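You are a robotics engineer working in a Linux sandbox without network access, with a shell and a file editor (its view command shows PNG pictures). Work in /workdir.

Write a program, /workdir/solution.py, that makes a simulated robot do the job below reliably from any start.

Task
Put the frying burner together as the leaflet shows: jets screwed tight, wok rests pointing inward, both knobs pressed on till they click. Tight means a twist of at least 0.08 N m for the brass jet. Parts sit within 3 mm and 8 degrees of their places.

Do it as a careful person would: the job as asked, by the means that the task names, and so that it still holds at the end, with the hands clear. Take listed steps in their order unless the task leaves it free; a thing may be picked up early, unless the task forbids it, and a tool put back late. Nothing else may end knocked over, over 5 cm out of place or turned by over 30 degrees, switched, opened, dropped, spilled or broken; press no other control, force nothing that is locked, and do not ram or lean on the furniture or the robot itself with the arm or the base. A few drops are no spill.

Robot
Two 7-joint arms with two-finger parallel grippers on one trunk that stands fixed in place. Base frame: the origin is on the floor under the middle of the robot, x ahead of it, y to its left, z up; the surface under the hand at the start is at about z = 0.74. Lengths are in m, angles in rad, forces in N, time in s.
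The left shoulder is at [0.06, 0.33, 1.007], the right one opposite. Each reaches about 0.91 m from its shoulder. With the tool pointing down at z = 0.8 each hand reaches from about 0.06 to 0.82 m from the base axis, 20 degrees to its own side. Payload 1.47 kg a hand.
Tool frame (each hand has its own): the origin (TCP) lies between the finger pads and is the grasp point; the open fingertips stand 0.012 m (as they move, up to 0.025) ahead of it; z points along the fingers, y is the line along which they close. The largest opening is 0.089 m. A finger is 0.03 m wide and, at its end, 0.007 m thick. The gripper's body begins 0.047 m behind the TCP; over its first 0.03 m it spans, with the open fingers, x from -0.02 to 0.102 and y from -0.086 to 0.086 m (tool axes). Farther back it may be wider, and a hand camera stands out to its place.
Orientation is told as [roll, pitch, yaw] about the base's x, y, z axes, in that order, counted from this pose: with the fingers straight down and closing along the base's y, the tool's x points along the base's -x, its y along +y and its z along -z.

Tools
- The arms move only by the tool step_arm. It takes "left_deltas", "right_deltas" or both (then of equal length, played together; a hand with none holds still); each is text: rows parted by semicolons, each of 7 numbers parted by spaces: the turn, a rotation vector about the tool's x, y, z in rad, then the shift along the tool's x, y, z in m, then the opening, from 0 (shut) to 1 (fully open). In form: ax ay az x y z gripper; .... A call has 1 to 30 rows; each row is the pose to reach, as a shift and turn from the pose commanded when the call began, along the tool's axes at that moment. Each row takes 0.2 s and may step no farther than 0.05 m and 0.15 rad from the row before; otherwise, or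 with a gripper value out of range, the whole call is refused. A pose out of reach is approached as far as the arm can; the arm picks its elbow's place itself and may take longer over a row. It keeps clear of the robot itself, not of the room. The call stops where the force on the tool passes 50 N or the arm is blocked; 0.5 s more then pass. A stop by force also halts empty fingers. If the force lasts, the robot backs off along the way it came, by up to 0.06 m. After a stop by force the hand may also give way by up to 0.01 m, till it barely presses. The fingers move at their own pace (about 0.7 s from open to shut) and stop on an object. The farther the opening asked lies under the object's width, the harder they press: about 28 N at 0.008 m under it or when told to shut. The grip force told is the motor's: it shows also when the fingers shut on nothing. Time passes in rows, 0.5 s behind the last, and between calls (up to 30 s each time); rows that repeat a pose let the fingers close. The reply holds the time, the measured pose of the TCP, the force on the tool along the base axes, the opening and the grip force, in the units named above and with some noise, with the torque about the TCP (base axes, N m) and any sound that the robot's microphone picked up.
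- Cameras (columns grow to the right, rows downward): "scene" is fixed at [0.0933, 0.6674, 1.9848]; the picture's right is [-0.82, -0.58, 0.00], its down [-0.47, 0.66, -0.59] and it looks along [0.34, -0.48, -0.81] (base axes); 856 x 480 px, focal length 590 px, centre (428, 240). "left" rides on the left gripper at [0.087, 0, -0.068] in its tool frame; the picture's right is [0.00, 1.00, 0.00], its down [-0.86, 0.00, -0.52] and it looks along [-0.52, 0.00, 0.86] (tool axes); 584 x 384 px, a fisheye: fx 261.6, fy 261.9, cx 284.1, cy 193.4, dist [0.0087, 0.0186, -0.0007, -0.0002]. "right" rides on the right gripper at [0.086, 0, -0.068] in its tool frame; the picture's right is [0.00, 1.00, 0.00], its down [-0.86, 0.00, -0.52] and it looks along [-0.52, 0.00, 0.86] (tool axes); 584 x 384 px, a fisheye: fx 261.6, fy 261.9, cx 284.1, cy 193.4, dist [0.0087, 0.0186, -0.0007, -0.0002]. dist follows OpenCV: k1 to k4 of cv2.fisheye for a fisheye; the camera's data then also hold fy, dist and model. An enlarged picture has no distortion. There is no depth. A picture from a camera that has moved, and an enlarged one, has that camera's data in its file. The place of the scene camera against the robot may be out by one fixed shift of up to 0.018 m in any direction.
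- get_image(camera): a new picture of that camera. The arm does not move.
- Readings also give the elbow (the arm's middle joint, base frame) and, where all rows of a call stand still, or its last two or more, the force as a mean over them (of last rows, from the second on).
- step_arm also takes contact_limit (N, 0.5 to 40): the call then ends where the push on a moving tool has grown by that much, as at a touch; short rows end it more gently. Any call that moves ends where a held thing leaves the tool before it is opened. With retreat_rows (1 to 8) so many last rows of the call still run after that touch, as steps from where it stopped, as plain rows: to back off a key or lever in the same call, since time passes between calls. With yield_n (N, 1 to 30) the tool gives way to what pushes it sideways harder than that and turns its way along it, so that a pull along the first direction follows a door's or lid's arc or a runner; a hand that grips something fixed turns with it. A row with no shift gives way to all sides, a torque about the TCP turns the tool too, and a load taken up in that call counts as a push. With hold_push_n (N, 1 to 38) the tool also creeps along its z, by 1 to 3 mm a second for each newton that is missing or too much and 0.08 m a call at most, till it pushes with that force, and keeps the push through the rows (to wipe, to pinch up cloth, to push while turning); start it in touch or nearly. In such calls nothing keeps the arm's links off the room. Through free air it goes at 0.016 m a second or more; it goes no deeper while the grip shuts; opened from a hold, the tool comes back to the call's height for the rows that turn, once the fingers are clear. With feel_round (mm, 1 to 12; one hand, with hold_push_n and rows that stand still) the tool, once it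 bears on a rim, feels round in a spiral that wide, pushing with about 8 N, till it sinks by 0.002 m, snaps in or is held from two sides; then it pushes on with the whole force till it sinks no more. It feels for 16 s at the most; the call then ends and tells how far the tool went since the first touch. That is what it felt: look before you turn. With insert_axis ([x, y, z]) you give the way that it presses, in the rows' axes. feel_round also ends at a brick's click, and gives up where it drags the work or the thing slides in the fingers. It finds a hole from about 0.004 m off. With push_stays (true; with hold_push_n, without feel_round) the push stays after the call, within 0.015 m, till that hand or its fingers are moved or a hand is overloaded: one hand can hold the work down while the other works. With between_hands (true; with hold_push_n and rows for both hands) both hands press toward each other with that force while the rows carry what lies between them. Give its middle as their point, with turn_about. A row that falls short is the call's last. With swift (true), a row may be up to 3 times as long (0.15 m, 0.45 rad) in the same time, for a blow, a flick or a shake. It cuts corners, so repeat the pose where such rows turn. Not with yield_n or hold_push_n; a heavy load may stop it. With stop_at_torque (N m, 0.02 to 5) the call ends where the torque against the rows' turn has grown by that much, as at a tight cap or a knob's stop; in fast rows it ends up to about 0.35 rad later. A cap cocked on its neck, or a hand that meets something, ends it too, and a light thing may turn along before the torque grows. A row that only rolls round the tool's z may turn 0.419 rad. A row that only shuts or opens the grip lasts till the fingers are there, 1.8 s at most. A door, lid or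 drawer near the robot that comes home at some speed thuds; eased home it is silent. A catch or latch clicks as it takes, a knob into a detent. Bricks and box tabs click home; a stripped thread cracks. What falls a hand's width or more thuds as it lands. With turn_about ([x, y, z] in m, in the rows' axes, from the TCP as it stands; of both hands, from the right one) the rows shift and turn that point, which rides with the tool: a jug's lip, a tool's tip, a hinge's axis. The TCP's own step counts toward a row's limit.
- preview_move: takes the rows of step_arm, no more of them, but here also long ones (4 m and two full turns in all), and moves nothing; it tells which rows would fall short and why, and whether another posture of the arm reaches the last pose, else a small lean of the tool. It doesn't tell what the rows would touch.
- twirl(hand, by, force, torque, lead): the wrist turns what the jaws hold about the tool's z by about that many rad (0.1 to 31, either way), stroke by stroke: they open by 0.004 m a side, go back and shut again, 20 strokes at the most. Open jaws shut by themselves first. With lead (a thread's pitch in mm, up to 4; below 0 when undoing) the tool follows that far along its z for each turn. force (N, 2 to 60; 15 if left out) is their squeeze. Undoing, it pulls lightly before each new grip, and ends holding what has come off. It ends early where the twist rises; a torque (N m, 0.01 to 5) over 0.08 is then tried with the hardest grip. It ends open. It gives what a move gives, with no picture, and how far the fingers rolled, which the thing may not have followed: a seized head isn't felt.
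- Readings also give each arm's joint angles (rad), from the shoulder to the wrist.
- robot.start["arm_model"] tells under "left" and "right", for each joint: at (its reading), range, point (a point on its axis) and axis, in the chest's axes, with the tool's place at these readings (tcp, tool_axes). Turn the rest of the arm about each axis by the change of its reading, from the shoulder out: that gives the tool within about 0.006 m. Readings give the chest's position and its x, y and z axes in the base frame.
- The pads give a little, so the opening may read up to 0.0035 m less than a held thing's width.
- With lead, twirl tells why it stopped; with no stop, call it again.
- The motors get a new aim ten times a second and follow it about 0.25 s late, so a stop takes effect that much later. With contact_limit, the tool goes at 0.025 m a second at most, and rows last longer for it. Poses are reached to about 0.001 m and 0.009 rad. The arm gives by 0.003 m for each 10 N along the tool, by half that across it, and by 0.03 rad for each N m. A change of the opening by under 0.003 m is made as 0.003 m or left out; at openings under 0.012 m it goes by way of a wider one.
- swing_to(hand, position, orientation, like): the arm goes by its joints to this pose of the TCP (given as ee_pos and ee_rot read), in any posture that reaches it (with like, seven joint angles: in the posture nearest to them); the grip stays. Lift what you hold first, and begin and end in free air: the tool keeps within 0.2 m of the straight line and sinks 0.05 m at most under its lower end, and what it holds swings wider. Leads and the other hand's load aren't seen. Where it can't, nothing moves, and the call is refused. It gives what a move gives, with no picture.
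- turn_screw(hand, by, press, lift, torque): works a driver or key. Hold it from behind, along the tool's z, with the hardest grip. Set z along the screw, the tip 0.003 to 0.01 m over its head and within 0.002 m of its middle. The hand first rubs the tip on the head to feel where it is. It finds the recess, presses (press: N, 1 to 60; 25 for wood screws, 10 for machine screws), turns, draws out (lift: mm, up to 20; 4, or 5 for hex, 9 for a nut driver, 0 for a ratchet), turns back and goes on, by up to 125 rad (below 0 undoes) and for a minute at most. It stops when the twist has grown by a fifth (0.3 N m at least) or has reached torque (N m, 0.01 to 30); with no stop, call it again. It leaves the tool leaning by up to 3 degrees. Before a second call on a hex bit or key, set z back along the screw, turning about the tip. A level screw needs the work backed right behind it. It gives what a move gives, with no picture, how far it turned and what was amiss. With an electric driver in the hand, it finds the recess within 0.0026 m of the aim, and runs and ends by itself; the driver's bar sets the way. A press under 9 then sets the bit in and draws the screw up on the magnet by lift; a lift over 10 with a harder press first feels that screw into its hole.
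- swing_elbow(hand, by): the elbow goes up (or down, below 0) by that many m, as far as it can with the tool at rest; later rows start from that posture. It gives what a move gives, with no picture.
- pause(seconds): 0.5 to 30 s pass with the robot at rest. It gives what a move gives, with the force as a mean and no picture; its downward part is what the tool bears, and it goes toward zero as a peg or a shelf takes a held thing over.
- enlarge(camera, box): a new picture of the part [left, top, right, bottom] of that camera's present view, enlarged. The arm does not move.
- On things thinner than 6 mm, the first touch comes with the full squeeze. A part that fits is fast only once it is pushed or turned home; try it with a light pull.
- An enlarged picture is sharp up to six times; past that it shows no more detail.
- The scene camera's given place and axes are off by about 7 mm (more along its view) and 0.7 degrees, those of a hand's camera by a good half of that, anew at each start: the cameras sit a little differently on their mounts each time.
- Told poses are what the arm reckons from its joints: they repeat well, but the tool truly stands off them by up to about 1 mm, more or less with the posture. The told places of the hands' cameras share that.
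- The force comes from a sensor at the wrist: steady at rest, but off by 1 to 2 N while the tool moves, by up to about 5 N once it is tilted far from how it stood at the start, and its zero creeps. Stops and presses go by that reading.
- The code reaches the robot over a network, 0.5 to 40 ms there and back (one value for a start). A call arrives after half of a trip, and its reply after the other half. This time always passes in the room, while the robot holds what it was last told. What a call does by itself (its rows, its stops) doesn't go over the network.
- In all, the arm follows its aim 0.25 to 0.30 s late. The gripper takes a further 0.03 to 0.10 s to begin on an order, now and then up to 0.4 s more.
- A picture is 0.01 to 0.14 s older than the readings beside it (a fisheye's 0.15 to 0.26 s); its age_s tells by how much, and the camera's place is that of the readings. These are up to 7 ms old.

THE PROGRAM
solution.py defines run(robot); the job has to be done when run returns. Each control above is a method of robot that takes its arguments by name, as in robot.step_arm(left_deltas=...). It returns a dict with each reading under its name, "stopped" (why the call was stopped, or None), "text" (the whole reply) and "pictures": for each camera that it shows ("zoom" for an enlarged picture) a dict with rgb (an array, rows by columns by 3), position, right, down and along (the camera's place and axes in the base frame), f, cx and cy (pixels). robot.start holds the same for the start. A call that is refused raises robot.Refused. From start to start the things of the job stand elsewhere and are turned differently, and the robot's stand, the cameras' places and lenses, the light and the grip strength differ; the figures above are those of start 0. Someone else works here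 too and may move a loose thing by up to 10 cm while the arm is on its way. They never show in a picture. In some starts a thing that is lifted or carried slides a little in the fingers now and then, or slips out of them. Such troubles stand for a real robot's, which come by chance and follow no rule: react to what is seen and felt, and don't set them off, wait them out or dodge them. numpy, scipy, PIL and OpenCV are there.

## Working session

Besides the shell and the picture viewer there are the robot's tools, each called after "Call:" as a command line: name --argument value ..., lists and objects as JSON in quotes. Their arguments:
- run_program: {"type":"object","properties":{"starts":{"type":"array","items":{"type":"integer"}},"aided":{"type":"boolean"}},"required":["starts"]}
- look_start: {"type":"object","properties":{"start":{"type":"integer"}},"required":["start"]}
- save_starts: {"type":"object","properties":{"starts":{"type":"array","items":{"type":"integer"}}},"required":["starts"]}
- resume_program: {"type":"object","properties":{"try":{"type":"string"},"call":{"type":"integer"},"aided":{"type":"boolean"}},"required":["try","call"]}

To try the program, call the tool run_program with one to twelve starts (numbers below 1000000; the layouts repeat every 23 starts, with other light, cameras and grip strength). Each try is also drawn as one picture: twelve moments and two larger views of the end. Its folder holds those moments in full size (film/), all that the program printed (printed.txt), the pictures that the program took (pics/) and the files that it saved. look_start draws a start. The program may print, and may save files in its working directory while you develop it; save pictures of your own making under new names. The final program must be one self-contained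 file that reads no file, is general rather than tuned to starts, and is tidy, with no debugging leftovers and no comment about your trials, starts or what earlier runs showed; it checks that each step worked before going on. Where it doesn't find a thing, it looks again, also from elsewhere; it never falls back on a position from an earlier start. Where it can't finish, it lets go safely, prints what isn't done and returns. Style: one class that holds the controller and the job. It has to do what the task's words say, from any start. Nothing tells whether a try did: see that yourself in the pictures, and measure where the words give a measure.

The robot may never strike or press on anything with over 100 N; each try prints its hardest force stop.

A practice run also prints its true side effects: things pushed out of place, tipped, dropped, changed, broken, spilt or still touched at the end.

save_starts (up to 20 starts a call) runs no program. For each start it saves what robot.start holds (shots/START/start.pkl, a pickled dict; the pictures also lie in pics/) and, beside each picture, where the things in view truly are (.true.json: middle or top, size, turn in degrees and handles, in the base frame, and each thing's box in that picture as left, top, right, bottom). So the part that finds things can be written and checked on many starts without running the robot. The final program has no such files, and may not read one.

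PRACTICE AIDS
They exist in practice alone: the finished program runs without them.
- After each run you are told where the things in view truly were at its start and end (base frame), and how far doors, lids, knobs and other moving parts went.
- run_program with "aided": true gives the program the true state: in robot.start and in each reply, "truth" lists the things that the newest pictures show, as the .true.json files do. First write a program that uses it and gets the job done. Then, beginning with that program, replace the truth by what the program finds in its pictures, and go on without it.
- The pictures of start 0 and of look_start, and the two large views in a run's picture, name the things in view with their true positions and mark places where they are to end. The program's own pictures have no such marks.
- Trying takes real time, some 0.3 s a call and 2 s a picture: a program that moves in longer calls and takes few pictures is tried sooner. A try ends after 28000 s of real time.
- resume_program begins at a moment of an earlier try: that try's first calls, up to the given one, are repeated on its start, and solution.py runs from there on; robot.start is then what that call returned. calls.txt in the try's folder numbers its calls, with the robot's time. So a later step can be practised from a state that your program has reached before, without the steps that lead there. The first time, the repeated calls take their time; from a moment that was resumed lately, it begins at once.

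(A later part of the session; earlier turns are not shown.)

```bash
cd /workdir && cat dev/src/60_plan.py dev/src/65_survey.py
```

```text
    # ------------------------------------------------------------------ planning

    def footprint(self, thing):
        """A thing's patch of the height maps: its first cell, its close-fitting and its widened heights."""
        if thing.patch is None or thing.patch.pose is not thing.pose:
            cells = (self.corners(thing)[:, :2] - MAP_ORIGIN) / MM
            first = np.int32(cells.min(0)) - 10
            heights = np.zeros(np.int32(cells.max(0)) + 12 - first, np.float32)
            for solid, planes in zip(thing.shape.solids, thing.shape.planes):
                corners = self.apply(thing.pose, solid)
                cells = (corners[:, :2] - MAP_ORIGIN) / MM
                low, high = np.int32(cells.min(0)), np.int32(cells.max(0)) + 2
                covered = np.zeros(high - low, np.uint8)
                cv2.fillConvexPoly(covered, cv2.convexHull(np.int32((cells - low)[:, ::-1] * 16)), 1, shift=4)
                x, y = (MAP_ORIGIN[k] + np.arange(low[k], high[k]) * MM for k in (0, 1))
                top = np.full(covered.shape, corners[:, 2].max())
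                for a, b, c, d in planes @ np.linalg.inv(thing.pose):
                    if 0.3 < c < 0.999 and len(planes) < 12:
                        top = np.minimum(top, -(a * x[:, None] + b * y + d) / c)
                part = heights[tuple(map(slice, low - first, high - first))]
                np.maximum(part, top * covered, out=part, casting='unsafe')
            maps = [cv2.dilate(heights, cv2.getStructuringElement(cv2.MORPH_ELLIPSE, (k, k))) for k in (3, 17)]
            thing.patch = Record(pose=thing.pose, first=first, maps=np.array(maps))
        return thing.patch

    def relief(self, *without):
        """Height maps of all that stands on the table, in cells of a millimetre: a close-fitting
        one for the fingers and a widened one for the rest of the hand."""
        maps = np.full((2, *MAP_SIZE), self.table, np.float32)
        for thing in self.fixtures + self.things:
            if not any(thing is other for other in (*without, self.held)):
                patch = self.footprint(thing)
                part = maps[:, patch.first[0]:, patch.first[1]:][:, :patch.maps.shape[1], :patch.maps.shape[2]]
                np.maximum(part, patch.maps[:, :part.shape[1], :part.shape[2]], out=part)
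        return Record(fine=maps[0], wide=maps[1])

    @staticmethod
    def sunk(heights, points):
        """How deep the deepest of some points lies in a height map."""
        cells = np.clip(np.int32((points[..., :2] - MAP_ORIGIN) / MM + 0.5), 0, np.array(heights.shape) - 1)
        return (heights[cells[..., 0], cells[..., 1]] - points[..., 2]).max(-1)

    @staticmethod
    def skin(xs, ys, zs, spacing):
        """Points on the faces of a block, given in mm."""
        lines = [np.linspace(*span, int(np.ceil((span[1] - span[0]) / spacing)) + 1) for span in (xs, ys, zs)]
        points = np.stack(np.meshgrid(*lines), -1).reshape(-1, 3)
        return points[((points == points.min(0)) | (points == points.max(0))).any(1)] * MM

    def hull(self, width, gap):
        """Points on a hand that is open by a gap on each side of a width: on the fingers, on two
        looser sleeves round them, and on the rest of the hand."""
        key = round(width, 4), gap
        if key not in self.memo:
            tip, pad = max(self.fingertip(width), self.fingertip(width + 2 * gap)) / MM, (width / 2 + gap) / MM
            parts = [np.vstack([self.skin((-15 - more, 15 + more), (pad, pad + 7.2 + more), (tip - 14, tip), step),
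                                self.skin((-15 - more, 15 + more), (pad, pad + 7.2 + more), (tip - 46, tip - 17), 5),
                                self.skin((-9 - more, 9 + more), (pad + 8, pad + 13.7 + more), (tip - 46, tip - 12), 4)])
                     for more, step in ((0, 2.5), (2, 4), (5, 4))]
            parts.append(np.vstack([self.skin((-14, 14), (0, pad + 20), (-60, tip - 44), 10),
                                    self.skin((-14, 14), (0, pad + 36), (-60, tip - 53), 10),
                                    self.skin((-14, 14), (0, pad + 50), (-90, tip - 63), 10),
                                    self.skin((-27, 27), (0, 55), (-150, -47), 12),
                                    self.skin((-58, -33), (0, 25), (-140, -78), 12),
                                    self.skin((68, 112), (0, 24), (-112, -59), 12),
                                    self.skin((20, 112), (0, 15), (-170, -112), 15),
                                    self.skin((-42, 42), (0, 42), (-290, -150), 21)]))
            self.memo[key] = [np.float32(np.vstack([part, part * (1, -1, 1)])) for part in parts]
        return self.memo[key]

    @staticmethod
    def spread(poses, points):
        """The points as each of the poses places them."""
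        return points @ np.float32(poses[:, :3, :3]).transpose(0, 2, 1) + np.float32(poses[:, None, :3, 3])

    def crowding(self, relief, poses, width, gap):
        """The cost of lowering the open hand into each pose; infinite where it would touch something."""
        fingers, sleeve, loose_sleeve, body = self.hull(width, gap)
        costs = np.full(len(poses), np.inf)
        clear = np.flatnonzero((poses[:, 2, 2] < -0.55) & (np.abs(poses[:, 2, 1]) < 0.14))
        for points in (fingers[::16], fingers):
            clear = clear[self.sunk(relief.fine, self.spread(poses[clear], points)) < -0.0008]
            if not len(clear):
                return costs
        near = [self.sunk(relief.fine, self.spread(poses[clear], points)) > 0.002 for points in (sleeve, loose_sleeve)]
        room = -self.sunk(relief.wide, self.spread(poses[clear], body))
        costs[clear] = np.where(room > 0.002, 0.5 * near[0] + 0.2 * near[1] + 20 * np.maximum(0.02 - room, 0), np.inf)
        return costs

    def strain(self, hand, relief, poses):
        """The cost of each pose to an arm; infinite where it is out of reach, or the wrist is too low or too far across."""
        arm = self.arm_state(hand, np.array([poses, self.shifted(poses, z=0.04)]))
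        stretch, turn, bend = arm.stretch.max(0), np.abs(arm.turn[0]), arm.bend[0]
        tilt = np.arccos(np.clip(-poses[:, 2, 2], -1, 1))
        underside = self.block(*[np.linspace(-0.075, 0.075, 11)] * 2, [-0.06])
        low = self.sunk(relief.wide, arm.wrist[0, :, None] + underside) > 0
        across = -SIDE[hand] * arm.wrist[0, :, 1] > 0.6 * arm.wrist[0, :, 0]
        costs = 0.04 * turn + 25 * np.maximum(stretch - WRIST_REACH + 0.015, 0) + 0.8 * tilt ** 2
        costs += 3 * np.maximum(-SIDE[hand] * poses[:, 1, 3] - 0.1, 0) + 5 * np.maximum(0.3 - stretch, 0)
        costs += 4 * np.maximum(0.35 - bend, 0)
        for pose in (pose for user, pose in self.shunned if user == hand):
            close = np.linalg.norm(poses[:, :3, 3] - pose[:3, 3], axis=1) < 0.03
            costs += 2 * (close & ((poses[:, :3, :3] * pose[:3, :3]).sum((1, 2)) > 2.85))
        beyond = (stretch > WRIST_REACH) | (turn > np.pi - 0.4 - 0.4 * tilt) | (bend < 0.05)
        return np.where(beyond | low | across, np.inf, costs)

    def grip_pose(self, middle, width, depth, lean=0.0, yaw=0.0, roll=0.0, aside=0.0):
        """The tool's pose when a point lies between the pads, that far aside and behind the fingertips."""
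        return (self.frame(middle, yaw, 0, roll) @ self.frame(pitch=lean) @ TOOL_DOWN
                @ self.frame((-aside, 0, depth - self.fingertip(width))))

    def grips(self, kind):
        """All ways to grip a kind of part, the handiest first."""
        if kind not in self.memo:
            grips, leans = [], np.radians(sorted({*LEANS, *(-lean for lean in LEANS)}))
            for middle, yaws, roll, width, depths, handicap in GRIPS[kind]:
                for yaw, depth, lean, aside in product(np.radians(yaws), depths, leans, (0, 5, -5, 10, -10)):
                    pose = self.grip_pose(np.array(middle) * MM, width * MM, depth * MM, lean, yaw, np.radians(roll), aside * MM)
                    cost = handicap + 0.15 * depths.index(depth) + 0.004 * aside ** 2 + min(abs(lean), 1)
                    grips.append(Record(pose=pose, width=width * MM, cost=cost, makeshift=handicap == MAKESHIFT))
            self.memo[kind] = sorted(grips, key=lambda grip: grip.cost)
        return self.memo[kind]

    def alike(self, kind, pose):
        """The poses that are the same to the fingers, by the part's symmetry."""
        count, axis = THINGS[kind][1], pose[:3, 2]
        if count == 24 and abs(axis[2]) < 0.95:
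            pose = self.frame(pose[:3, 3], np.arctan2(axis[1], axis[0]), np.arccos(axis[2]))
        return np.array([pose @ self.frame(yaw=k * 2 * np.pi / count) for k in range(count)])

    def plans(self, part, goals, makeshift=False, extra=0):
        """Ways to take a part and to bring it into one of the goal poses with the same grip, best first."""
        relief, cleared, starts, plans = self.relief(), self.relief(part), self.alike(part.kind, part.pose), []
        for grip in self.grips(part.kind):
            if grip.makeshift and not makeshift or len(plans) > 8 and grip.cost > min(plan.cost for plan in plans):
                break
            ends = []
            for poses, heights in ((starts @ grip.pose, relief), (goals @ grip.pose, cleared)):
                costs = np.array([self.crowding(heights, poses, grip.width, gap) + cost for gap, cost in GAPS])
                ends.append(Record(poses=poses, costs=costs.min(0), gaps=np.array(GAPS)[costs.argmin(0), 0]))
                if np.isinf(costs).all():
                    break
            else:
                for hand in HANDS:
                    take, leave = (end.costs + self.strain(hand, relief, end.poses) for end in ends)
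                    turns = [self.arm_state(hand, end.poses).turn for end in ends]
                    costs = take[:, None] + leave + 0.03 * np.abs(turns[0][:, None] - turns[1]) + extra
                    i, k = np.unravel_index(costs.argmin(), costs.shape)
                    if np.isfinite(costs[i, k]):
                        plans.append(Record(hand=hand, part=part, grip=grip, take=ends[0].poses[i], leave=ends[1].poses[k],
                                            take_gap=ends[0].gaps[i], leave_gap=ends[1].gaps[k], relay=False, slide=False,
                                            cost=costs[i, k] + grip.cost + 0.2 * (hand != self.active)))
        return sorted(plans, key=lambda plan: plan.cost)

    def free_spots(self, part):
        """Empty places on the table that both arms reach easily, the best for a part first."""
        relief, spots = self.relief(), []
        room = cv2.distanceTransform(np.uint8(relief.fine < self.table + 0.002), cv2.DIST_L2, 3) * MM
        x, y = np.meshgrid(*(MAP_ORIGIN[k] + np.arange(room.shape[k]) * MM for k in (0, 1)), indexing='ij')
        radius = np.linalg.norm(part.shape.corners[:, :2], axis=1).max()
        far = np.maximum(*(np.hypot(x - self.shoulder[hand][0], y - self.shoulder[hand][1]) for hand in HANDS))
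        costs = (12 * np.maximum(radius + 0.07 - room, 0) + 2 * np.maximum(far - 0.66, 0)
                 + 0.5 * np.hypot(x - part.pose[0, 3], y - part.pose[1, 3]))
        across, along = np.abs(y - self.base[1, 3]), x - self.base[0, 3]
        costs[(room < radius + 0.02) | (along < -0.32) | (along > 0.05) | (across > 0.42)] = np.inf
        while len(spots) < 6 and np.isfinite(costs.min()):
            cell = np.unravel_index(costs.argmin(), costs.shape)
            spots.append(np.array([x[cell], y[cell], self.table]))
            costs[np.hypot(x - x[cell], y - y[cell]) < 0.1] = np.inf
        return spots

    def laid_down(self, kind, spot, resting):
        """A resting pose at a spot, at all headings; a round part may also be left a little tipped on its foot."""
        poses = [self.alike(kind, resting)[0]]
        if THINGS[kind][1] == 24 and resting[2, 2] > UPRIGHT:
            tipped = [self.frame(pitch=tilt) for tilt in (TIPPED, -TIPPED)]
            poses += [self.shifted(pose, z=-self.apply(pose, self.shapes[kind].corners)[:, 2].min()) for pose in tipped]
        return np.array([self.frame(spot, k * np.pi / 12) @ pose for pose in poses for k in range(24)])

    def prospect(self, part, pose, seats):
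        """The cost of the next move if a part lay in this pose: into its seat, or else onto its foot."""
        present, part.pose = part.pose, pose
        if pose[2, 2] < UPRIGHT:
            seats = self.laid_down(part.kind, (*self.middle(part)[:2], self.table), self.resting_poses(part.kind)[0])
        plans, part.pose = self.plans(part, seats), present
        return min([plan.cost for plan in plans] + [20]) + 3 * (pose[2, 2] < UPRIGHT)

    def as_it_lies(self, part):
        """A part's present pose as a resting pose."""
        return self.shifted(part.pose, *-self.middle(part)[:2], -self.lowest(part))

    def relay_plans(self, part, seats):
        """Ways to move a part to a free spot from which it gets on better: stood up, or else as it lies."""
        as_it_lies = self.as_it_lies(part)
        restings = [pose for pose in self.resting_poses(part.kind) if pose[2, 2] > part.pose[2, 2] + 0.2]
        here, spots, relays = (*self.middle(part)[:2], self.table), self.free_spots(part), []
        for resting, spot in [*product(restings, [here] + spots), *product([as_it_lies], spots)]:
            goals = self.laid_down(part.kind, spot, resting)
            if self.plans(part, goals, resting is as_it_lies):
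                if THINGS[part.kind][1] > 1 and abs(resting[2, 2]) > UPRIGHT:
                    ahead = self.prospect(part, goals[0], seats) + 0.3 * (np.abs(goals[:, 2, 2]) < UPRIGHT)
                else:
                    goals = goals[::2]
                    ahead = np.array([self.prospect(part, goal, seats) for goal in goals])
                    ahead = 0.6 * ahead + 0.2 * (np.roll(ahead, 1) + np.roll(ahead, -1))
                for plan in self.plans(part, goals, resting is as_it_lies, ahead - ahead.min()):
                    plan.cost, plan.relay = plan.cost + ahead.min() + 0.5, True
                    relays.append(plan)
                if relays and min(plan.cost for plan in relays) < 9:
                    break
        return relays

    def next_moves(self, part, seats):
        """The plans that bring a part into its seat or nearer to that, best first."""
        shift = self.way_out(part)
        if shift is not None:
            goals = self.shifted(self.alike(part.kind, part.pose), *shift)
            plans = self.plans(part, goals, True, np.where(np.eye(len(goals)), 0, np.inf))
            for plan in plans:
                plan.slide = True
            return plans
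        plans = self.plans(part, seats, extra=0 if part.pose[2, 2] > UPRIGHT else 12)
        if not plans or plans[0].cost > 2:
            plans += self.relay_plans(part, seats)
        return sorted(plans, key=lambda plan: plan.cost)

    def clearing_moves(self, part):
        """Plans that take a loose neighbour away from a part that it hems in."""
        def distance(other):
            return np.linalg.norm(self.corners(other) - self.middle(part), axis=1).min()

        neighbours = [other for other in self.things if other is not part and other.host is None and other.kind != 'rack']
        for other in sorted(neighbours, key=distance):
            for spot in self.free_spots(other) if distance(other) < 0.06 and self.way_out(other) is None else ():
                plans = self.plans(other, self.laid_down(other.kind, spot, self.as_it_lies(other))[:24], True)
                for plan in plans:
                    plan.relay = True
                if plans:
                    return plans
        return []

    def way_out(self, part):
        """The level shift that takes a part from under the base's disc, if it is there."""
        points = self.apply(part.pose, part.shape.points)
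        low, centre = points[points[:, 2] < self.table + 0.04], self.base[:3, 3]
        if not len(low) or np.hypot(*(low - centre)[:, :2].T).min() > DISC + 0.002:
            return None
        relief, ways = self.relief(part, self.fixtures[0]), []
        radial = np.arctan2(*(self.middle(part) - centre)[1::-1])
        for angle in radial + np.radians(np.arange(-60, 61, 10)):
            steps = np.arange(0.002, 0.2, 0.002)[:, None, None] * (np.cos(angle), np.sin(angle), 0)
            count = np.argmax(np.linalg.norm((low + steps - centre)[..., :2], axis=2).min(1) > DISC + 0.01) + 1
            touches = (self.sunk(relief.fine, (low + steps[:count])[..., None, :]) > 0.002).sum()
            ways.append((touches + count, steps[count - 1, 0]))
        return min(ways, key=lambda way: way[0])[1]

    # ------------------------------------------------------------------ getting to know the table

    def spot_base(self):
        """Roughly where the burner base stands, if the views so far show its blue disc."""
        x, y = np.meshgrid(np.arange(0.3, 1.0, 4 * MM), np.arange(-0.5, 0.5, 4 * MM), indexing='ij')
        points, blue = np.dstack([x, y, np.full_like(x, self.table + DECK)]), np.zeros(x.shape, np.float32)
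        for view in self.views:
            colour = self.sample(self.smooth(view), self.project(view, points))
            seen = ~self.unseen(view, points.reshape(-1, 3)).reshape(x.shape)
            blue = np.maximum(blue, seen & (colour[..., 2] > 1.45 * colour[..., 0] + 5))
        disc = np.float32(np.hypot(*np.mgrid[-32:33, -32:33]) * 4 * MM < DISC)
        share = cv2.filter2D(blue, -1, disc / disc.sum(), borderType=cv2.BORDER_CONSTANT)
        self.log('blue', share.max())  # DEV
        return points[np.unravel_index(share.argmax(), share.shape)] - (0, 0, DECK) if share.max() > 0.4 else None

    def circle_base(self, hand, rough):
        """Pictures of the base with the wrist turned all round, and once leaning."""
        way = rough - self.shoulder[hand]
        distance, heading = np.hypot(*way[:2]), np.arctan2(way[1], way[0])
        stations = [(min(0.66, 0.92 * distance), 0.19, turn, 0) for turn in (5.6, 3.9, 2.2, 0.5)]
        stations += [(distance - 0.09, 0.16, 0.5, -0.55)]
        views = []
        for reach, height, turn, lean in stations:
            place = (*(self.shoulder[hand] + way * reach / distance)[:2], self.table + height)
            self.travel(hand, self.down_pose(place, heading + SIDE[hand] * turn, lean), FULL_OPENING)
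            views += self.look(hand, self.lathe([(DISC, DECK)], 16) + rough)
        return views

    def match_base(self, hand, rough, views):
        """The pose of the base; how the hand's camera sits on its mount is found along with it."""
        plain, base, results = self.shapes['plain base'], self.shapes['base'], []
        wide, close = views[-10::2], views[-9::2]
        for shift in ((0, 0, 0), *(0.006 * np.eye(3)), *(-0.006 * np.eye(3))):
            self.mount_error[hand] = self.frame(shift)
            pose = self.sweep(plain, [self.frame(rough)], wide, span=0.04, blur=3)[0]
            pose = self.fit(plain, pose, views, (), (0.02, 0.02, 0, 0, 0, 0), (15, 12, 10, 8, 6, 4, 3), pose, hand)
            pose = self.sweep(base, [pose @ self.frame(yaw=yaw) for yaw in np.arange(-0.4, 0.41, 0.02)], wide, span=0)[0]
            pose = self.fit(base, pose, views, (), (0.01, 0.01, 0.005, 0, 0, 0.1), (3, 3, 2, 2, 1, 1), pose, hand)
            results.append((self.agreement(base, pose, close)[0], pose, self.mount_error[hand]))
            if results[-1][0] > 0.62:
                break
        merit, pose, self.mount_error[hand] = max(results, key=lambda result: result[0])
        self.log('base', hand, [round(r[0], 2) for r in results], pose[:3, 3] * 1000, self.yaw_of(pose))  # DEV
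        return pose if merit > SURE else None

    def calibrate(self, hand):
        """The base as this hand finds it by sight and, for its height, by touch; None if it doesn't."""
        views = self.scan(hand)
        self.views += views
        rough = self.spot_base()
        if rough is None:
            return None
        views = views + self.circle_base(hand, rough)
        self.views += views[-10::2]
        pose = self.match_base(hand, rough, views)
        if pose is None:
            return None
        deck = self.grip_pose(self.apply(pose, (-0.097, 0, DECK)), 0, 0, yaw=SIDE[hand] * np.pi / 2)
        self.travel(hand, self.shifted(deck, z=0.05), 0)
        pose = self.shifted(pose, z=self.lower(hand, deck, 0.012))
        self.rise(hand, 0.08)
        pose = self.fit(self.shapes['base'], pose, views, (), (0.01, 0.01, 0, 0, 0, 0.1), (3, 2, 1, 1, 0.7), pose, hand)
        self.log('touched', hand, pose[:3, 3] * 1000, self.difference(np.eye(4), self.mount_error[hand]) * 1000,  # DEV
                 self.agreement(self.shapes['base'], pose, views[-9::2]))  # DEV
        return pose

    def scan(self, hand):
        """Wide pictures of this hand's half of the table."""
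        views = []
        for x, y, yaw in ((0.40, 0.25, 0.5), (0.55, 0.22, 1.57), (0.50, 0.33, 3.14), (0.64, 0.40, 4.7), (0.64, 0.36, 5.8)):
            self.travel(hand, self.down_pose((x, SIDE[hand] * y, self.table + 0.24), SIDE[hand] * yaw), FULL_OPENING)
            views.append(self.snap(hand))
        return views

    def survey(self):
        """Finds the base with each hand, then the leaflet and the loose things."""
        bases = {}
        for hand in HANDS[::-1]:
            self.use(hand)
            for _ in range(3):
                bases[hand] = self.calibrate(hand)
                if bases[hand] is not None:
                    break
            else:
                raise RuntimeError('the burner base was not found')
        self.base = self.frame(np.mean([pose[:3, 3] for pose in bases.values()], axis=0),
                               np.mean([self.yaw_of(pose) for pose in bases.values()]))
        self.table = self.base[2, 3]
        for hand in HANDS:
            self.offset[hand] = self.base[:3, 3] - bases[hand][:3, 3]
            self.aim[hand] = self.shifted(self.aim[hand], *self.offset[hand])
        self.fixtures = [self.thing('base', self.base), self.thing('feet', self.base)]
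        self.find_leaflet(self.views)
        self.find_things(self.views, self.table)
        self.views = []
        self.log_things()  # DEV

    def vantage(self, hand, relief, place, yaw):
        """A free pose above a place from which to look at it with the wrist turned so, or None."""
        shifts = self.block(np.arange(-0.2, 0.11, 0.025), np.arange(-0.15, 0.16, 0.025), (0.19, 0.24))
        poses = np.array([self.down_pose((*place[:2], self.table) + shift, yaw) for shift in shifts])
        costs = self.crowding(relief, poses, 0.08, 0.004) + self.strain(hand, relief, poses) + 8 * np.linalg.norm(shifts, axis=1)
        return poses[costs.argmin()] if np.isfinite(costs.min()) else None

    def review(self, views):
        """Forgets the loose things that the views show to be gone, and looks for all that is missing."""
        for thing in [thing for thing in self.things if thing.host is None]:
            near = self.best_views(views, thing.pose[:3, 3], self.around(thing), 4)
            if len(near) > 1 and np.linalg.norm(near[0].told[:3, 3] - thing.pose[:3, 3]) < 0.42:
                if self.measure(thing, near, span=0.004) < max(LIKELY, 0.6 * min(thing.merit, 0.6)):
                    self.forget(thing)
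        for level in (0, DECK, DECK + 0.022):
            if any(self.lacking(kind) for kind in THINGS):
                self.find_things(views, self.table + level)
        self.log_things()  # DEV

    def search(self, kind, place=None):
        """Looks for missing parts of a kind: round the place where one was lost, then all over the table."""
        if place is not None:
            hand = min(HANDS, key=lambda hand: abs(place[1] - self.shoulder[hand][1]) - 0.15 * (hand == self.active))
            relief, views = self.relief(), []
            self.use(hand)
            for turn in (0.9, 2.4, 3.9, 5.4):
                heading = np.arctan2(*(place - self.shoulder[hand])[1::-1])
                pose = self.vantage(hand, relief, place, heading + SIDE[hand] * turn)
                if pose is not None:
                    self.travel(hand, pose, FULL_OPENING)
                    views.append(self.snap(hand))
            self.review(views) if views else None
        if self.lacking(kind):
            views = []
            for hand in sorted(HANDS, key=lambda hand: hand != self.active):
                self.use(hand)
                views += self.scan(hand) + self.circle_base(hand, self.base[:3, 3])[::2]
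            self.review(views)
```

```bash
cd /workdir && cat dev/src/70_handle.py dev/src/75_fasten.py dev/src/80_job.py 
```

```text
    # ------------------------------------------------------------------ handling a part

    def forget(self, thing):
        self.things = [other for other in self.things if other is not thing]

    def relocate(self, thing, pose):
        """Gives a thing a new pose; what is fitted to it goes along."""
        change, thing.pose = pose @ np.linalg.inv(thing.pose), pose
        for other in self.things:
            if other.host is thing:
                self.relocate(other, change @ other.pose)

    def measure(self, thing, views, span=0.0, slack=(0.003, 0.003, 0, 0, 0, 0.1), axes=None):
        """Corrects a thing's pose if the views show it near there; tells how well they do."""
        shape, pose, others = thing.shape, thing.pose, self.around(thing)
        if span:
            turns = np.arange(6) * np.pi / 18 if thing.kind == 'jet' and pose[2, 2] > UPRIGHT else [0]
            wide = [view for view in views if view.fisheye is not None]
            pose = self.sweep(shape, [pose @ self.frame(yaw=turn) for turn in turns], wide, others, span, MM)[0]
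        pose = self.fit(shape, pose, views, others, slack, (2, 1.5, 1, 0.7), axes)
        merit = self.agreement(shape, pose, views, others)[0]
        self.log_fit(thing, pose, views, merit)  # DEV
        if merit > LIKELY:
            self.relocate(thing, pose)
        return merit

    def inspect(self, part, views):
        """Measures a loose part, trying other ways to lie where there is doubt; tells how well it is seen."""
        merit = self.measure(part, views, span=0.008)
        if merit < CERTAIN or part.pose[2, 2] < UPRIGHT:
            self.forget(part)
            found = self.recognise(part.kind, np.r_[self.middle(part)[:2], self.lowest(part)], views[:1], True)
            rival = self.measure(found, views) if found.merit > LIKELY else 0
            self.things.append(part)
            if rival > max(merit + 0.08, LIKELY):
                part.pose, merit = found.pose, rival
        return merit

    def lose(self, part, why):
        """Gives up a part's pose: it has to be looked for."""
        self.forget(part)
        self.lost = self.middle(part)
        raise RuntimeError(f'the {part.kind} {why}')

    def follow(self, part, before, pose):
        """A tool pose that was meant for a part's earlier pose, moved along with the part."""
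        if THINGS[part.kind][1] == 24 and abs(before[2, 2]) > UPRIGHT:
            return self.shifted(pose, *(part.pose - before)[:3, 3])
        return self.alike(part.kind, part.pose)[0] @ np.linalg.inv(self.alike(part.kind, before)[0]) @ pose

    def take(self, plan):
        """Grips a part as planned, after a look from close by; tells whether the plan still held."""
        hand, part, width, before = plan.hand, plan.part, plan.grip.width, plan.part.pose
        clearance = self.corners(part)[:, 2].max() - self.apply(plan.take, self.hull(width, plan.take_gap)[0])[:, 2].min()
        if not self.travel(hand, self.shifted(plan.take, z=clearance + 0.02), width + 2 * plan.take_gap):
            raise RuntimeError(f'the hand did not get to the {part.kind}')
        views = self.look(hand, self.corners(part))
        if self.inspect(part, views) < LIKELY:
            self.lose(part, 'is not where it was')
        grip = self.follow(part, before, plan.take)
        shift, turn = np.linalg.norm(self.difference(plan.take, grip).reshape(2, 3), axis=1)
        if shift > 0.02 or turn > 0.2 or abs(part.pose[2, 2] - before[2, 2]) > 0.05:
            return False
        for other in self.things:
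            if other is not part and other.host is None and np.linalg.norm(self.middle(other) - self.middle(part)) < 0.09:
                self.measure(other, views[:1], span=0.003, slack=(0.002, 0.002, 0, 0, 0, 0.03))
        if np.isinf(self.crowding(self.relief(), self.shifted(grip, z=MM)[None], width, plan.take_gap - 0.7 * MM)[0]):
            return False
        self.move(hand, self.shifted(grip, z=clearance + 0.003), stride=0.01, contact_limit=5)
        short, before = self.lower(hand, grip), part.pose
        merit = self.measure(part, [self.snap(hand)], span=0.003)
        if short > 0.0025 or merit < LIKELY or np.linalg.norm((part.pose - before)[:3, 3]) > 0.003:
            self.rise(hand, clearance + 0.02)
            self.lose(part, 'is not between the fingers')
        self.held_width = self.set_fingers(hand, 0)
        self.log('gripped', part.kind, self.held_width, self.now[hand + '_finger_force'], short * 1000)  # DEV
        if self.held_width < 0.002 or abs(self.held_width - width) > 0.004 and not plan.grip.makeshift:
            self.set_fingers(hand, width + 2 * plan.take_gap)
            self.rise(hand, clearance + 0.02)
            self.lose(part, 'was not gripped')
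        part.pose = self.shifted(part.pose, *(self.tool(hand) - grip)[:3, 3] @ np.outer(grip[:3, 1], grip[:3, 1]))
        self.measure(part, self.look(hand, self.corners(part)), slack=(0.0015, 0.0015, 0, 0, 0, 0.05))
        self.held, self.in_hand = part, np.linalg.inv(self.tool(hand)) @ part.pose
        return True

    def gauge(self, hand, views):
        """Measures how the held part sits in the fingers now; it may have slid or swivelled between them."""
        part, tool = self.held, self.tool(hand)
        axes = self.frame(self.apply(tool, (0, 0, 0.018)), self.yaw_of(tool))
        swivels = [axes @ self.frame(pitch=turn) @ np.linalg.inv(axes) @ part.pose for turn in np.arange(-4, 5) * 0.06]
        slides = self.block(np.arange(-5, 6) * MM, [0], np.arange(-12, 3) * MM) @ axes[:3, :3].T
        scores = np.array([self.agreement(part.shape, pose, views[:1], self.around(part), slides, 1) for pose in swivels])
        swivel, slide = np.unravel_index(scores.argmax(), scores.shape)
        results = []
        for part.pose, sag in ((part.pose, 0.0002), (self.shifted(swivels[swivel], *slides[slide]), 0.0015)):
            merit = self.measure(part, views, slack=(0.001, 0.0005, sag, 0.01, 0.03, 0.03), axes=axes)
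            results.append((merit - 0.06 * len(results), part.pose))
        merit, part.pose = max(results, key=lambda result: result[0])
        self.in_hand = np.linalg.inv(tool) @ part.pose
        return merit

    def release(self, hand, gap):
        """Lets go of the held part and lifts the hand clear of it."""
        part, self.held = self.held, None
        self.set_fingers(hand, self.held_width + 2 * gap)
        tips = self.apply(self.tool(hand), self.hull(self.held_width, gap)[0])[:, 2].min()
        self.rise(hand, self.corners(part)[:, 2].max() - tips + 0.02)

    def tool_for(self, goal, near):
        """The tool's pose that brings the held part into a goal pose, or into the like of it that
        takes the least turn from a given tool pose."""
        goals = self.alike(self.held.kind, goal)
        if THINGS[self.held.kind][1] == 24:
            goals = np.array([goal @ self.frame(yaw=turn) for turn in np.radians(np.arange(360))])
        tools = goals @ np.linalg.inv(self.in_hand)
        return tools[np.argmax((tools[:, :3, :3] * near[:3, :3]).sum((1, 2)))]

    def settled(self, part):
        """The pose in which a part that was just let go comes to rest on the table."""
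        poses = [self.frame((*self.middle(part)[:2], self.table), yaw) @ resting
                 for resting, yaw in product(self.resting_poses(part.kind), np.radians(np.arange(0, 360, 2)))]
        weights = (0.01, 0.01, 1) if THINGS[part.kind][1] == 24 else 1
        return max(poses, key=lambda pose: (pose[:3, :3] * part.pose[:3, :3] * weights).sum())

    def put_down(self, plan):
        """Moves the held part to the plan's place on the table, sliding it there if that is planned."""
        hand, part = plan.hand, self.held
        if plan.slide:
            goal = self.shifted(self.aim[hand], *(plan.leave - plan.take)[:3, 3])
            self.move(hand, goal, stride=0.004, contact_limit=18)
        else:
            goal = self.tool_for(plan.leave @ np.linalg.inv(plan.grip.pose), plan.leave)
            if not self.travel(hand, self.shifted(goal, z=0.015)):
                raise RuntimeError(f'the {part.kind} did not get to a free place')
            self.lower(hand, goal, 0.006)
        self.release(hand, plan.leave_gap)
        part.pose = self.settled(part)
        merit = self.inspect(part, self.look(hand, self.corners(part)))
        self.log('put down', part.kind, merit, part.pose[:3, 3] * 1000, part.pose[2, 2])  # DEV
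        if merit < LIKELY:
            self.lose(part, 'did not stay where it was put')

    def insert(self, plan, seat):
        """Carries the held part over its seat, lines it up by sight and lowers it in."""
        hand, part, down = plan.hand, self.held, (0, 0, -1)
        if not self.travel(hand, self.shifted(self.tool_for(self.seat_pose(seat), plan.leave), z=HOVER)):
            raise RuntimeError(f'the {part.kind} did not get to its seat')
        for _ in range(3):
            views = self.look(hand, np.vstack([self.corners(part), self.apply(self.seat_pose(seat), part.shape.corners)]))
            if self.gauge(hand, views) < LIKELY:
                raise RuntimeError(f'the {part.kind} has shifted in the fingers')
            self.measure_host(seat, views)
            goal = self.tool_for(self.seat_pose(seat), plan.leave)
            self.move(hand, self.shifted(goal, z=seat.depth + 0.004), stride=0.005, settle=1, contact_limit=5)
            short = self.lower(hand, goal, 0.002)
            self.log('lowered', part.kind, short * 1000, (self.tool(hand) - goal)[:2, 3] * 1000)  # DEV
            if short > seat.proud + 0.002:
                axis = np.round(self.tool(hand)[:3, :3].T @ down, 4).tolist()
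                self.play(hand, [self.aim[hand]] * 3, hold_push_n=8, feel_round=3, insert_axis=axis)
                short = self.tool(hand)[2, 3] - goal[2, 3]
                self.log('felt', part.kind, short * 1000, (self.tool(hand) - goal)[:2, 3] * 1000)  # DEV
            if short < seat.proud + SEATED:
                return self.release(hand, plan.leave_gap)
            self.rise(hand, HOVER - short)
        raise RuntimeError(f'the {part.kind} does not go into its seat')

    def set_aside(self):
        """Puts the held part down on a free place as it is held, and lets go."""
        hand, part, relief = self.active, self.held, self.relief()
        as_held = self.as_it_lies(part)
        for spot in self.free_spots(part):
            tools = np.array([self.frame(spot, yaw) @ as_held for yaw in np.arange(24) * np.pi / 12]) @ np.linalg.inv(self.in_hand)
            costs = self.crowding(relief, self.shifted(tools, z=0.005), self.held_width, 0.005) + self.strain(hand, relief, tools)
            if np.isfinite(costs.min()) and self.travel(hand, self.shifted(tools[costs.argmin()], z=0.03)):
                break
        self.lower(hand, self.aim[hand], self.lowest(part) - self.table + 0.01)
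        self.release(hand, 0.005)

    # ------------------------------------------------------------------ screwing and pressing

    def swept(self, axis, grip, angles, heights=0.0):
        """The tool's poses as it turns clockwise round an upright axis, raised by some heights."""
        return np.array([self.frame(axis + (0, 0, height), -angle) @ grip
                         for angle, height in zip(*np.broadcast_arrays(angles, heights))])

    def stroke_plans(self, jet, hold, enough):
        """Ways to turn a jet on its stud, by strokes that are no longer than is enough; the best first."""
        relief, plans, angles = self.relief(jet), [], np.arange(0, 4 * np.pi, STROKE_STEP)
        for hand, lean in product(HANDS, np.arange(-5, 6) / 10):
            grip = self.grip_pose((0, 0, hold.height + 0.0045), 0.016, 0.0045 - 0.004 * abs(lean), lean)
            poses = self.swept(jet.pose[:3, 3], grip, angles)
            costs = self.crowding(relief, poses, 0.016, (hold.room - 0.016) / 2) + self.strain(hand, relief, poses)
            for run in np.split(np.arange(len(angles)), np.flatnonzero(np.isinf(costs))):
                if len(run) > 6:
                    first, last = angles[run[[1, -1]]]
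                    span = min(last - first, enough)
                    merit = min(last - first, 1.2 * enough) - 4 * abs(lean) - 0.3 * costs[run[1:]].mean()
                    plans.append(Record(hand=hand, grip=self.frame(yaw=(span - first - last) / 2) @ grip, span=span,
                                        swift=not lean, merit=merit + 0.7 * (hand == self.active)))
        return sorted(plans, key=lambda plan: -plan.merit)

    def reach_round(self, jet, seat, hold, enough):
        """Brings open fingers round a jet on its stud; gives the plan for the strokes."""
        for plan in self.stroke_plans(jet, hold, enough)[:8]:
            self.use(plan.hand)
            stroke = self.swept(jet.pose[:3, 3], plan.grip, np.linspace(0, plan.span, 9))
            if (self.travel(plan.hand, self.shifted(stroke[0], z=HOVER), BY_HEXAGON.opening)
                    and self.reaches(plan.hand, *stroke)):
                self.measure_host(seat, self.look(plan.hand, self.corners(seat.host)))
                jet.pose = self.shifted(jet.pose, *(self.seat_pose(seat) - jet.pose)[:2, 3])
                start = self.swept(jet.pose[:3, 3], plan.grip, [0])[0]
                self.move(plan.hand, self.shifted(start, z=0.035 - hold.height), stride=0.006, contact_limit=5)
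                if self.lower(plan.hand, start) < 0.003:
                    self.log('strokes', plan.hand, plan.swift, plan.span, np.degrees(np.arccos(-start[2, 2])))  # DEV
                    return plan
                self.rise(plan.hand)
        raise RuntimeError('no hand gets round the jet to turn it')

    def grip_jet(self, hand, jet, hold):
        if abs(self.set_fingers(hand, 0) - 0.017) > 0.004:
            self.set_fingers(hand, hold.opening)
            self.rise(hand)
            self.lose(jet, 'is not on its stud')

    def twist(self, hand, axis):
        """The torque on the tool about an upright axis, by the latest reading."""
        lever = self.tool(hand)[:3, 3] - axis
        return self.now[hand + '_wrist_torque'][2] + np.cross(lever, self.now[hand + '_contact_force'])[2]

    def run_down(self, jet, seat):
        """Turns a jet down its stud by the barrel, in quick strokes, till it resists."""
        jet.pose = self.shifted(self.seat_pose(seat), z=seat.proud)
        plan = self.reach_round(jet, seat, BY_BARREL, 2 * np.pi)
        hand, axis = plan.hand, self.seat_pose(seat)[:3, 3]
        angles = np.linspace(0, plan.span, int(plan.span / (STROKE_STEP * (3 if plan.swift else 1))) + 2)
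        for _ in range(int(THREAD / plan.span) + 2):
            self.grip_jet(hand, jet, BY_BARREL)
            heights = np.maximum(jet.pose[2, 3] - axis[2] - angles * PITCH / (2 * np.pi), 0)
            stroke = self.swept(axis, plan.grip, angles, heights - 0.0005)
            free = self.play(hand, list(stroke[1:]), swift=plan.swift, stop_at_torque=SNUG)
            self.log('stroke', free, self.now[hand + '_contact_force'])  # DEV
            self.set_fingers(hand, BY_BARREL.opening)
            if not free:
                break
            jet.pose = self.shifted(jet.pose, z=axis[2] + heights[-1] - jet.pose[2, 3])
            back = list(self.swept(axis, plan.grip, angles[::-1], heights[-1]))
            self.play(hand, back + back[-1:], swift=plan.swift)
        self.rise(hand)

    def tighten(self, jet, seat, needed):
        """Turns a jet on in small steps, by its hexagon if there is room; tells whether it got tight."""
        jet.pose = self.seat_pose(seat)
        hold = BY_HEXAGON if self.stroke_plans(jet, BY_HEXAGON, LAST_STROKE) else BY_BARREL
        plan = self.reach_round(jet, seat, hold, LAST_STROKE)
        hand, axis = plan.hand, jet.pose[:3, 3]
        self.call('pause', seconds=0.6)
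        idle, twist = self.twist(hand, axis), 0
        self.grip_jet(hand, jet, hold)
        for pose in self.swept(axis, plan.grip, np.arange(0.05, plan.span + 0.01, 0.05)):
            self.play(hand, [pose])
            twist = self.twist(hand, axis) - idle
            self.log('twist', twist, self.now[hand + '_width'], self.now[hand + '_finger_force'], self.now[hand + '_contact_force'])  # DEV
            if twist > needed:
                break
        self.set_fingers(hand, hold.opening)
        self.rise(hand)
        return twist > needed

    def screw(self, jet, seat):
        for needed in TWISTS:
            self.run_down(jet, seat)
            if self.tighten(jet, seat, needed):
                return
        raise RuntimeError('the jet does not get tight')

    def press(self, knob, seat):
        """Presses a knob down its stem with the shut fingers, till it clicks."""
        relief, top = self.relief(knob), self.apply(self.seat_pose(seat), (0, 0, 0.032))
        poses = np.array([self.grip_pose(top, 0, 0, yaw=yaw) for yaw in np.arange(24) * np.pi / 12])
        costs = {hand: self.crowding(relief, poses, 0, 0.002) + self.strain(hand, relief, poses) + (hand != self.active)
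                 for hand in HANDS}
        hand = min(HANDS, key=lambda hand: costs[hand].min())
        goal = poses[costs[hand].argmin()]
        self.use(hand)
        if not self.travel(hand, self.shifted(goal, z=0.02), 0):
            raise RuntimeError(f'the hand did not get to the {knob.kind}')
        short, clicked = self.lower(hand, goal), False
        self.log('knob top', short * 1000)  # DEV
        for force in (30, 38) if short < seat.proud + 0.003 else ():
            self.play(hand, [self.aim[hand]] * 6, hold_push_n=force)
            clicked = 'heard' in self.now['text']
            self.log('pressed', (self.tool(hand) - goal)[:3, 3] * 1000, clicked)  # DEV
            if clicked:
                break
        self.rise(hand)
        if not clicked:
            raise RuntimeError(f'the {knob.kind} does not click')

    # ------------------------------------------------------------------ the job

    def leaflet_steps(self):
        """The seats in the leaflet's order.  Each has a pose on the base or on the head, the depth
        to which its part goes over or into it, and how far the part stands proud till it is fastened."""
        def seat(kind, on, pose, depth, proud=0.0):
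            return Record(kind=kind, on=on, pose=pose, depth=depth, proud=proud, host=None, part=None, done=False)

        deck = self.frame((0, 0, DECK))
        seats = [seat('seal', 'base', deck, 0.0215), seat('head', 'base', deck @ self.frame((0, 0, 0.008), np.pi / 6), 0.0135)]
        seats += [seat('jet', 'head', self.frame(yaw=k * np.pi / 3) @ self.frame((STUD_CIRCLE, 0, 0.014)), 0.012, 0.0033)
                  for k in (0, 5, 1, 4, 2, 3)]
        seats += [seat('spreader', 'head', self.frame((0, 0, 0.036)), 0.016), seat('shield', 'base', deck, 0.012)]
        seats += [seat('rest', 'base', self.frame(yaw=k * np.pi / 4) @ self.frame((SOCKET_CIRCLE, 0, DECK), np.pi), 0.012)
                  for k in (1, 7, 3, 5)]
        return seats + [seat(kind, 'base', self.frame((*at, 0.036)), 0.018, 0.0018) for kind, at in STEMS.items()]

    @staticmethod
    def seat_pose(seat):
        return seat.host.pose @ seat.pose

    def measure_host(self, seat, views):
        """Measures the base or the head anew, as this hand sees it from here."""
        if seat.on == 'head':
            return self.measure(seat.host, views, slack=(0.001, 0.001, 0, 0, 0, 0.03))
        return self.measure(seat.host, views, slack=(0.001, 0.001, 0, 0, 0, 0.002), axes=self.frame(self.seat_pose(seat)[:3, 3]))

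    def check_seated(self, seat, proud):
        """Makes sure by a look that a part sits in its seat, standing proud by no more than it should."""
        part, hand = seat.part, self.active
        views = self.look(hand, self.corners(part))
        self.measure_host(seat, views)
        merit = self.measure(part, views, 0.002 * (part.kind == 'jet'), (0.0007, 0.0007, 0.004, 0.03, 0.03, 0.1), part.pose)
        error = (part.pose - self.seat_pose(seat))[:3, 3]
        self.log('seated', part.kind, merit, error * 1000, np.degrees(np.arccos(min(part.pose[2, 2], 1))))  # DEV
        if merit < LIKELY:
            self.lose(part, 'is not in its seat')
        if np.hypot(*error[:2]) > 0.0025 or error[2] > proud + SEATED or part.pose[2, 2] < np.cos(0.09):
            part.host = None
            raise RuntimeError(f'the {part.kind} does not sit right')
        part.pose = self.frame((*part.pose[:2, 3], self.seat_pose(seat)[2, 3] + proud), self.yaw_of(part.pose))

    def bring(self, seat):
        """Makes one move that takes a loose part into a seat or nearer to that."""
        goals = self.alike(seat.kind, self.seat_pose(seat))
        loose = [thing for thing in self.things if thing.kind == seat.kind and thing.host is None]
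        if self.lost is not None or not loose:
            place, self.lost = self.lost, None
            return self.search(seat.kind, place)
        if len(loose) > 1:
            loose.sort(key=lambda part: self.prospect(part, part.pose, goals) + 20 * (part.pose[2, 2] < UPRIGHT))
        plans = next(filter(None, (self.next_moves(part, goals) for part in loose)), None) or self.clearing_moves(loose[0])
        if not plans:
            self.lose(loose[0], 'cannot be gripped where it seems to be')
        plan, part = plans[0], plans[0].part
        self.log_plan(plan)  # DEV
        self.attempt = [(plan.hand, plan.take), (plan.hand, plan.leave)]
        self.use(plan.hand)
        if not self.take(plan):
            return
        if plan.relay or plan.slide:
            return self.put_down(plan)
        self.insert(plan, seat)
        part.pose, part.host, seat.part = self.shifted(self.seat_pose(seat), z=seat.proud), seat.host, part

    def recover(self):
        """After a setback: empties the hand."""
        part, hand = self.held, self.active
        if part and self.now[hand + '_width'] > 0.5 * self.held_width:
            self.set_aside()
        if part:
            self.held, self.lost = None, self.middle(part)
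            self.forget(part)

    def fill(self, seat):
        """Fits and fastens one part; tells whether that was done."""
        seat.host = next(thing for thing in self.fixtures + self.things if thing.kind == seat.on)
        for _ in range(ROUNDS):
            try:
                self.recover()
                if seat.part is None:
                    self.bring(seat)
                    continue
                self.check_seated(seat, seat.proud)
                if seat.proud:
                    (self.screw if seat.kind == 'jet' else self.press)(seat.part, seat)
                    seat.part.pose = self.seat_pose(seat)
                    self.check_seated(seat, 0)
                return True
            except Exception as setback:
                self.log_trouble(setback)  # DEV
                print(f'Setback: {setback}.')
                self.log('SETBACK', setback)  # DEV
                self.shunned, self.attempt = self.shunned + self.attempt, []
                if seat.part and (seat.part.host is None or all(thing is not seat.part for thing in self.things)):
                    seat.part = None
        return False

    def run(self):
        seats = self.leaflet_steps()
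        try:
            self.survey()
            for seat in seats:
                self.log('==== seat', seat.kind)  # DEV
                seat.done = self.fill(seat)
                if not seat.done and seat.kind not in ('seal', 'head'):  # DEV
                    continue  # DEV
                if not seat.done:
                    break
        except Exception as trouble:
            self.log_trouble(trouble)  # DEV
            print(f'Stopped: {trouble}.')
        self.recover()
        if self.active:
            self.park(self.active)
        undone = [seat.kind for seat in seats if not seat.done]
        print('Not done: ' + ', '.join(undone) + '.' if undone else 'The burner is put together.')
```

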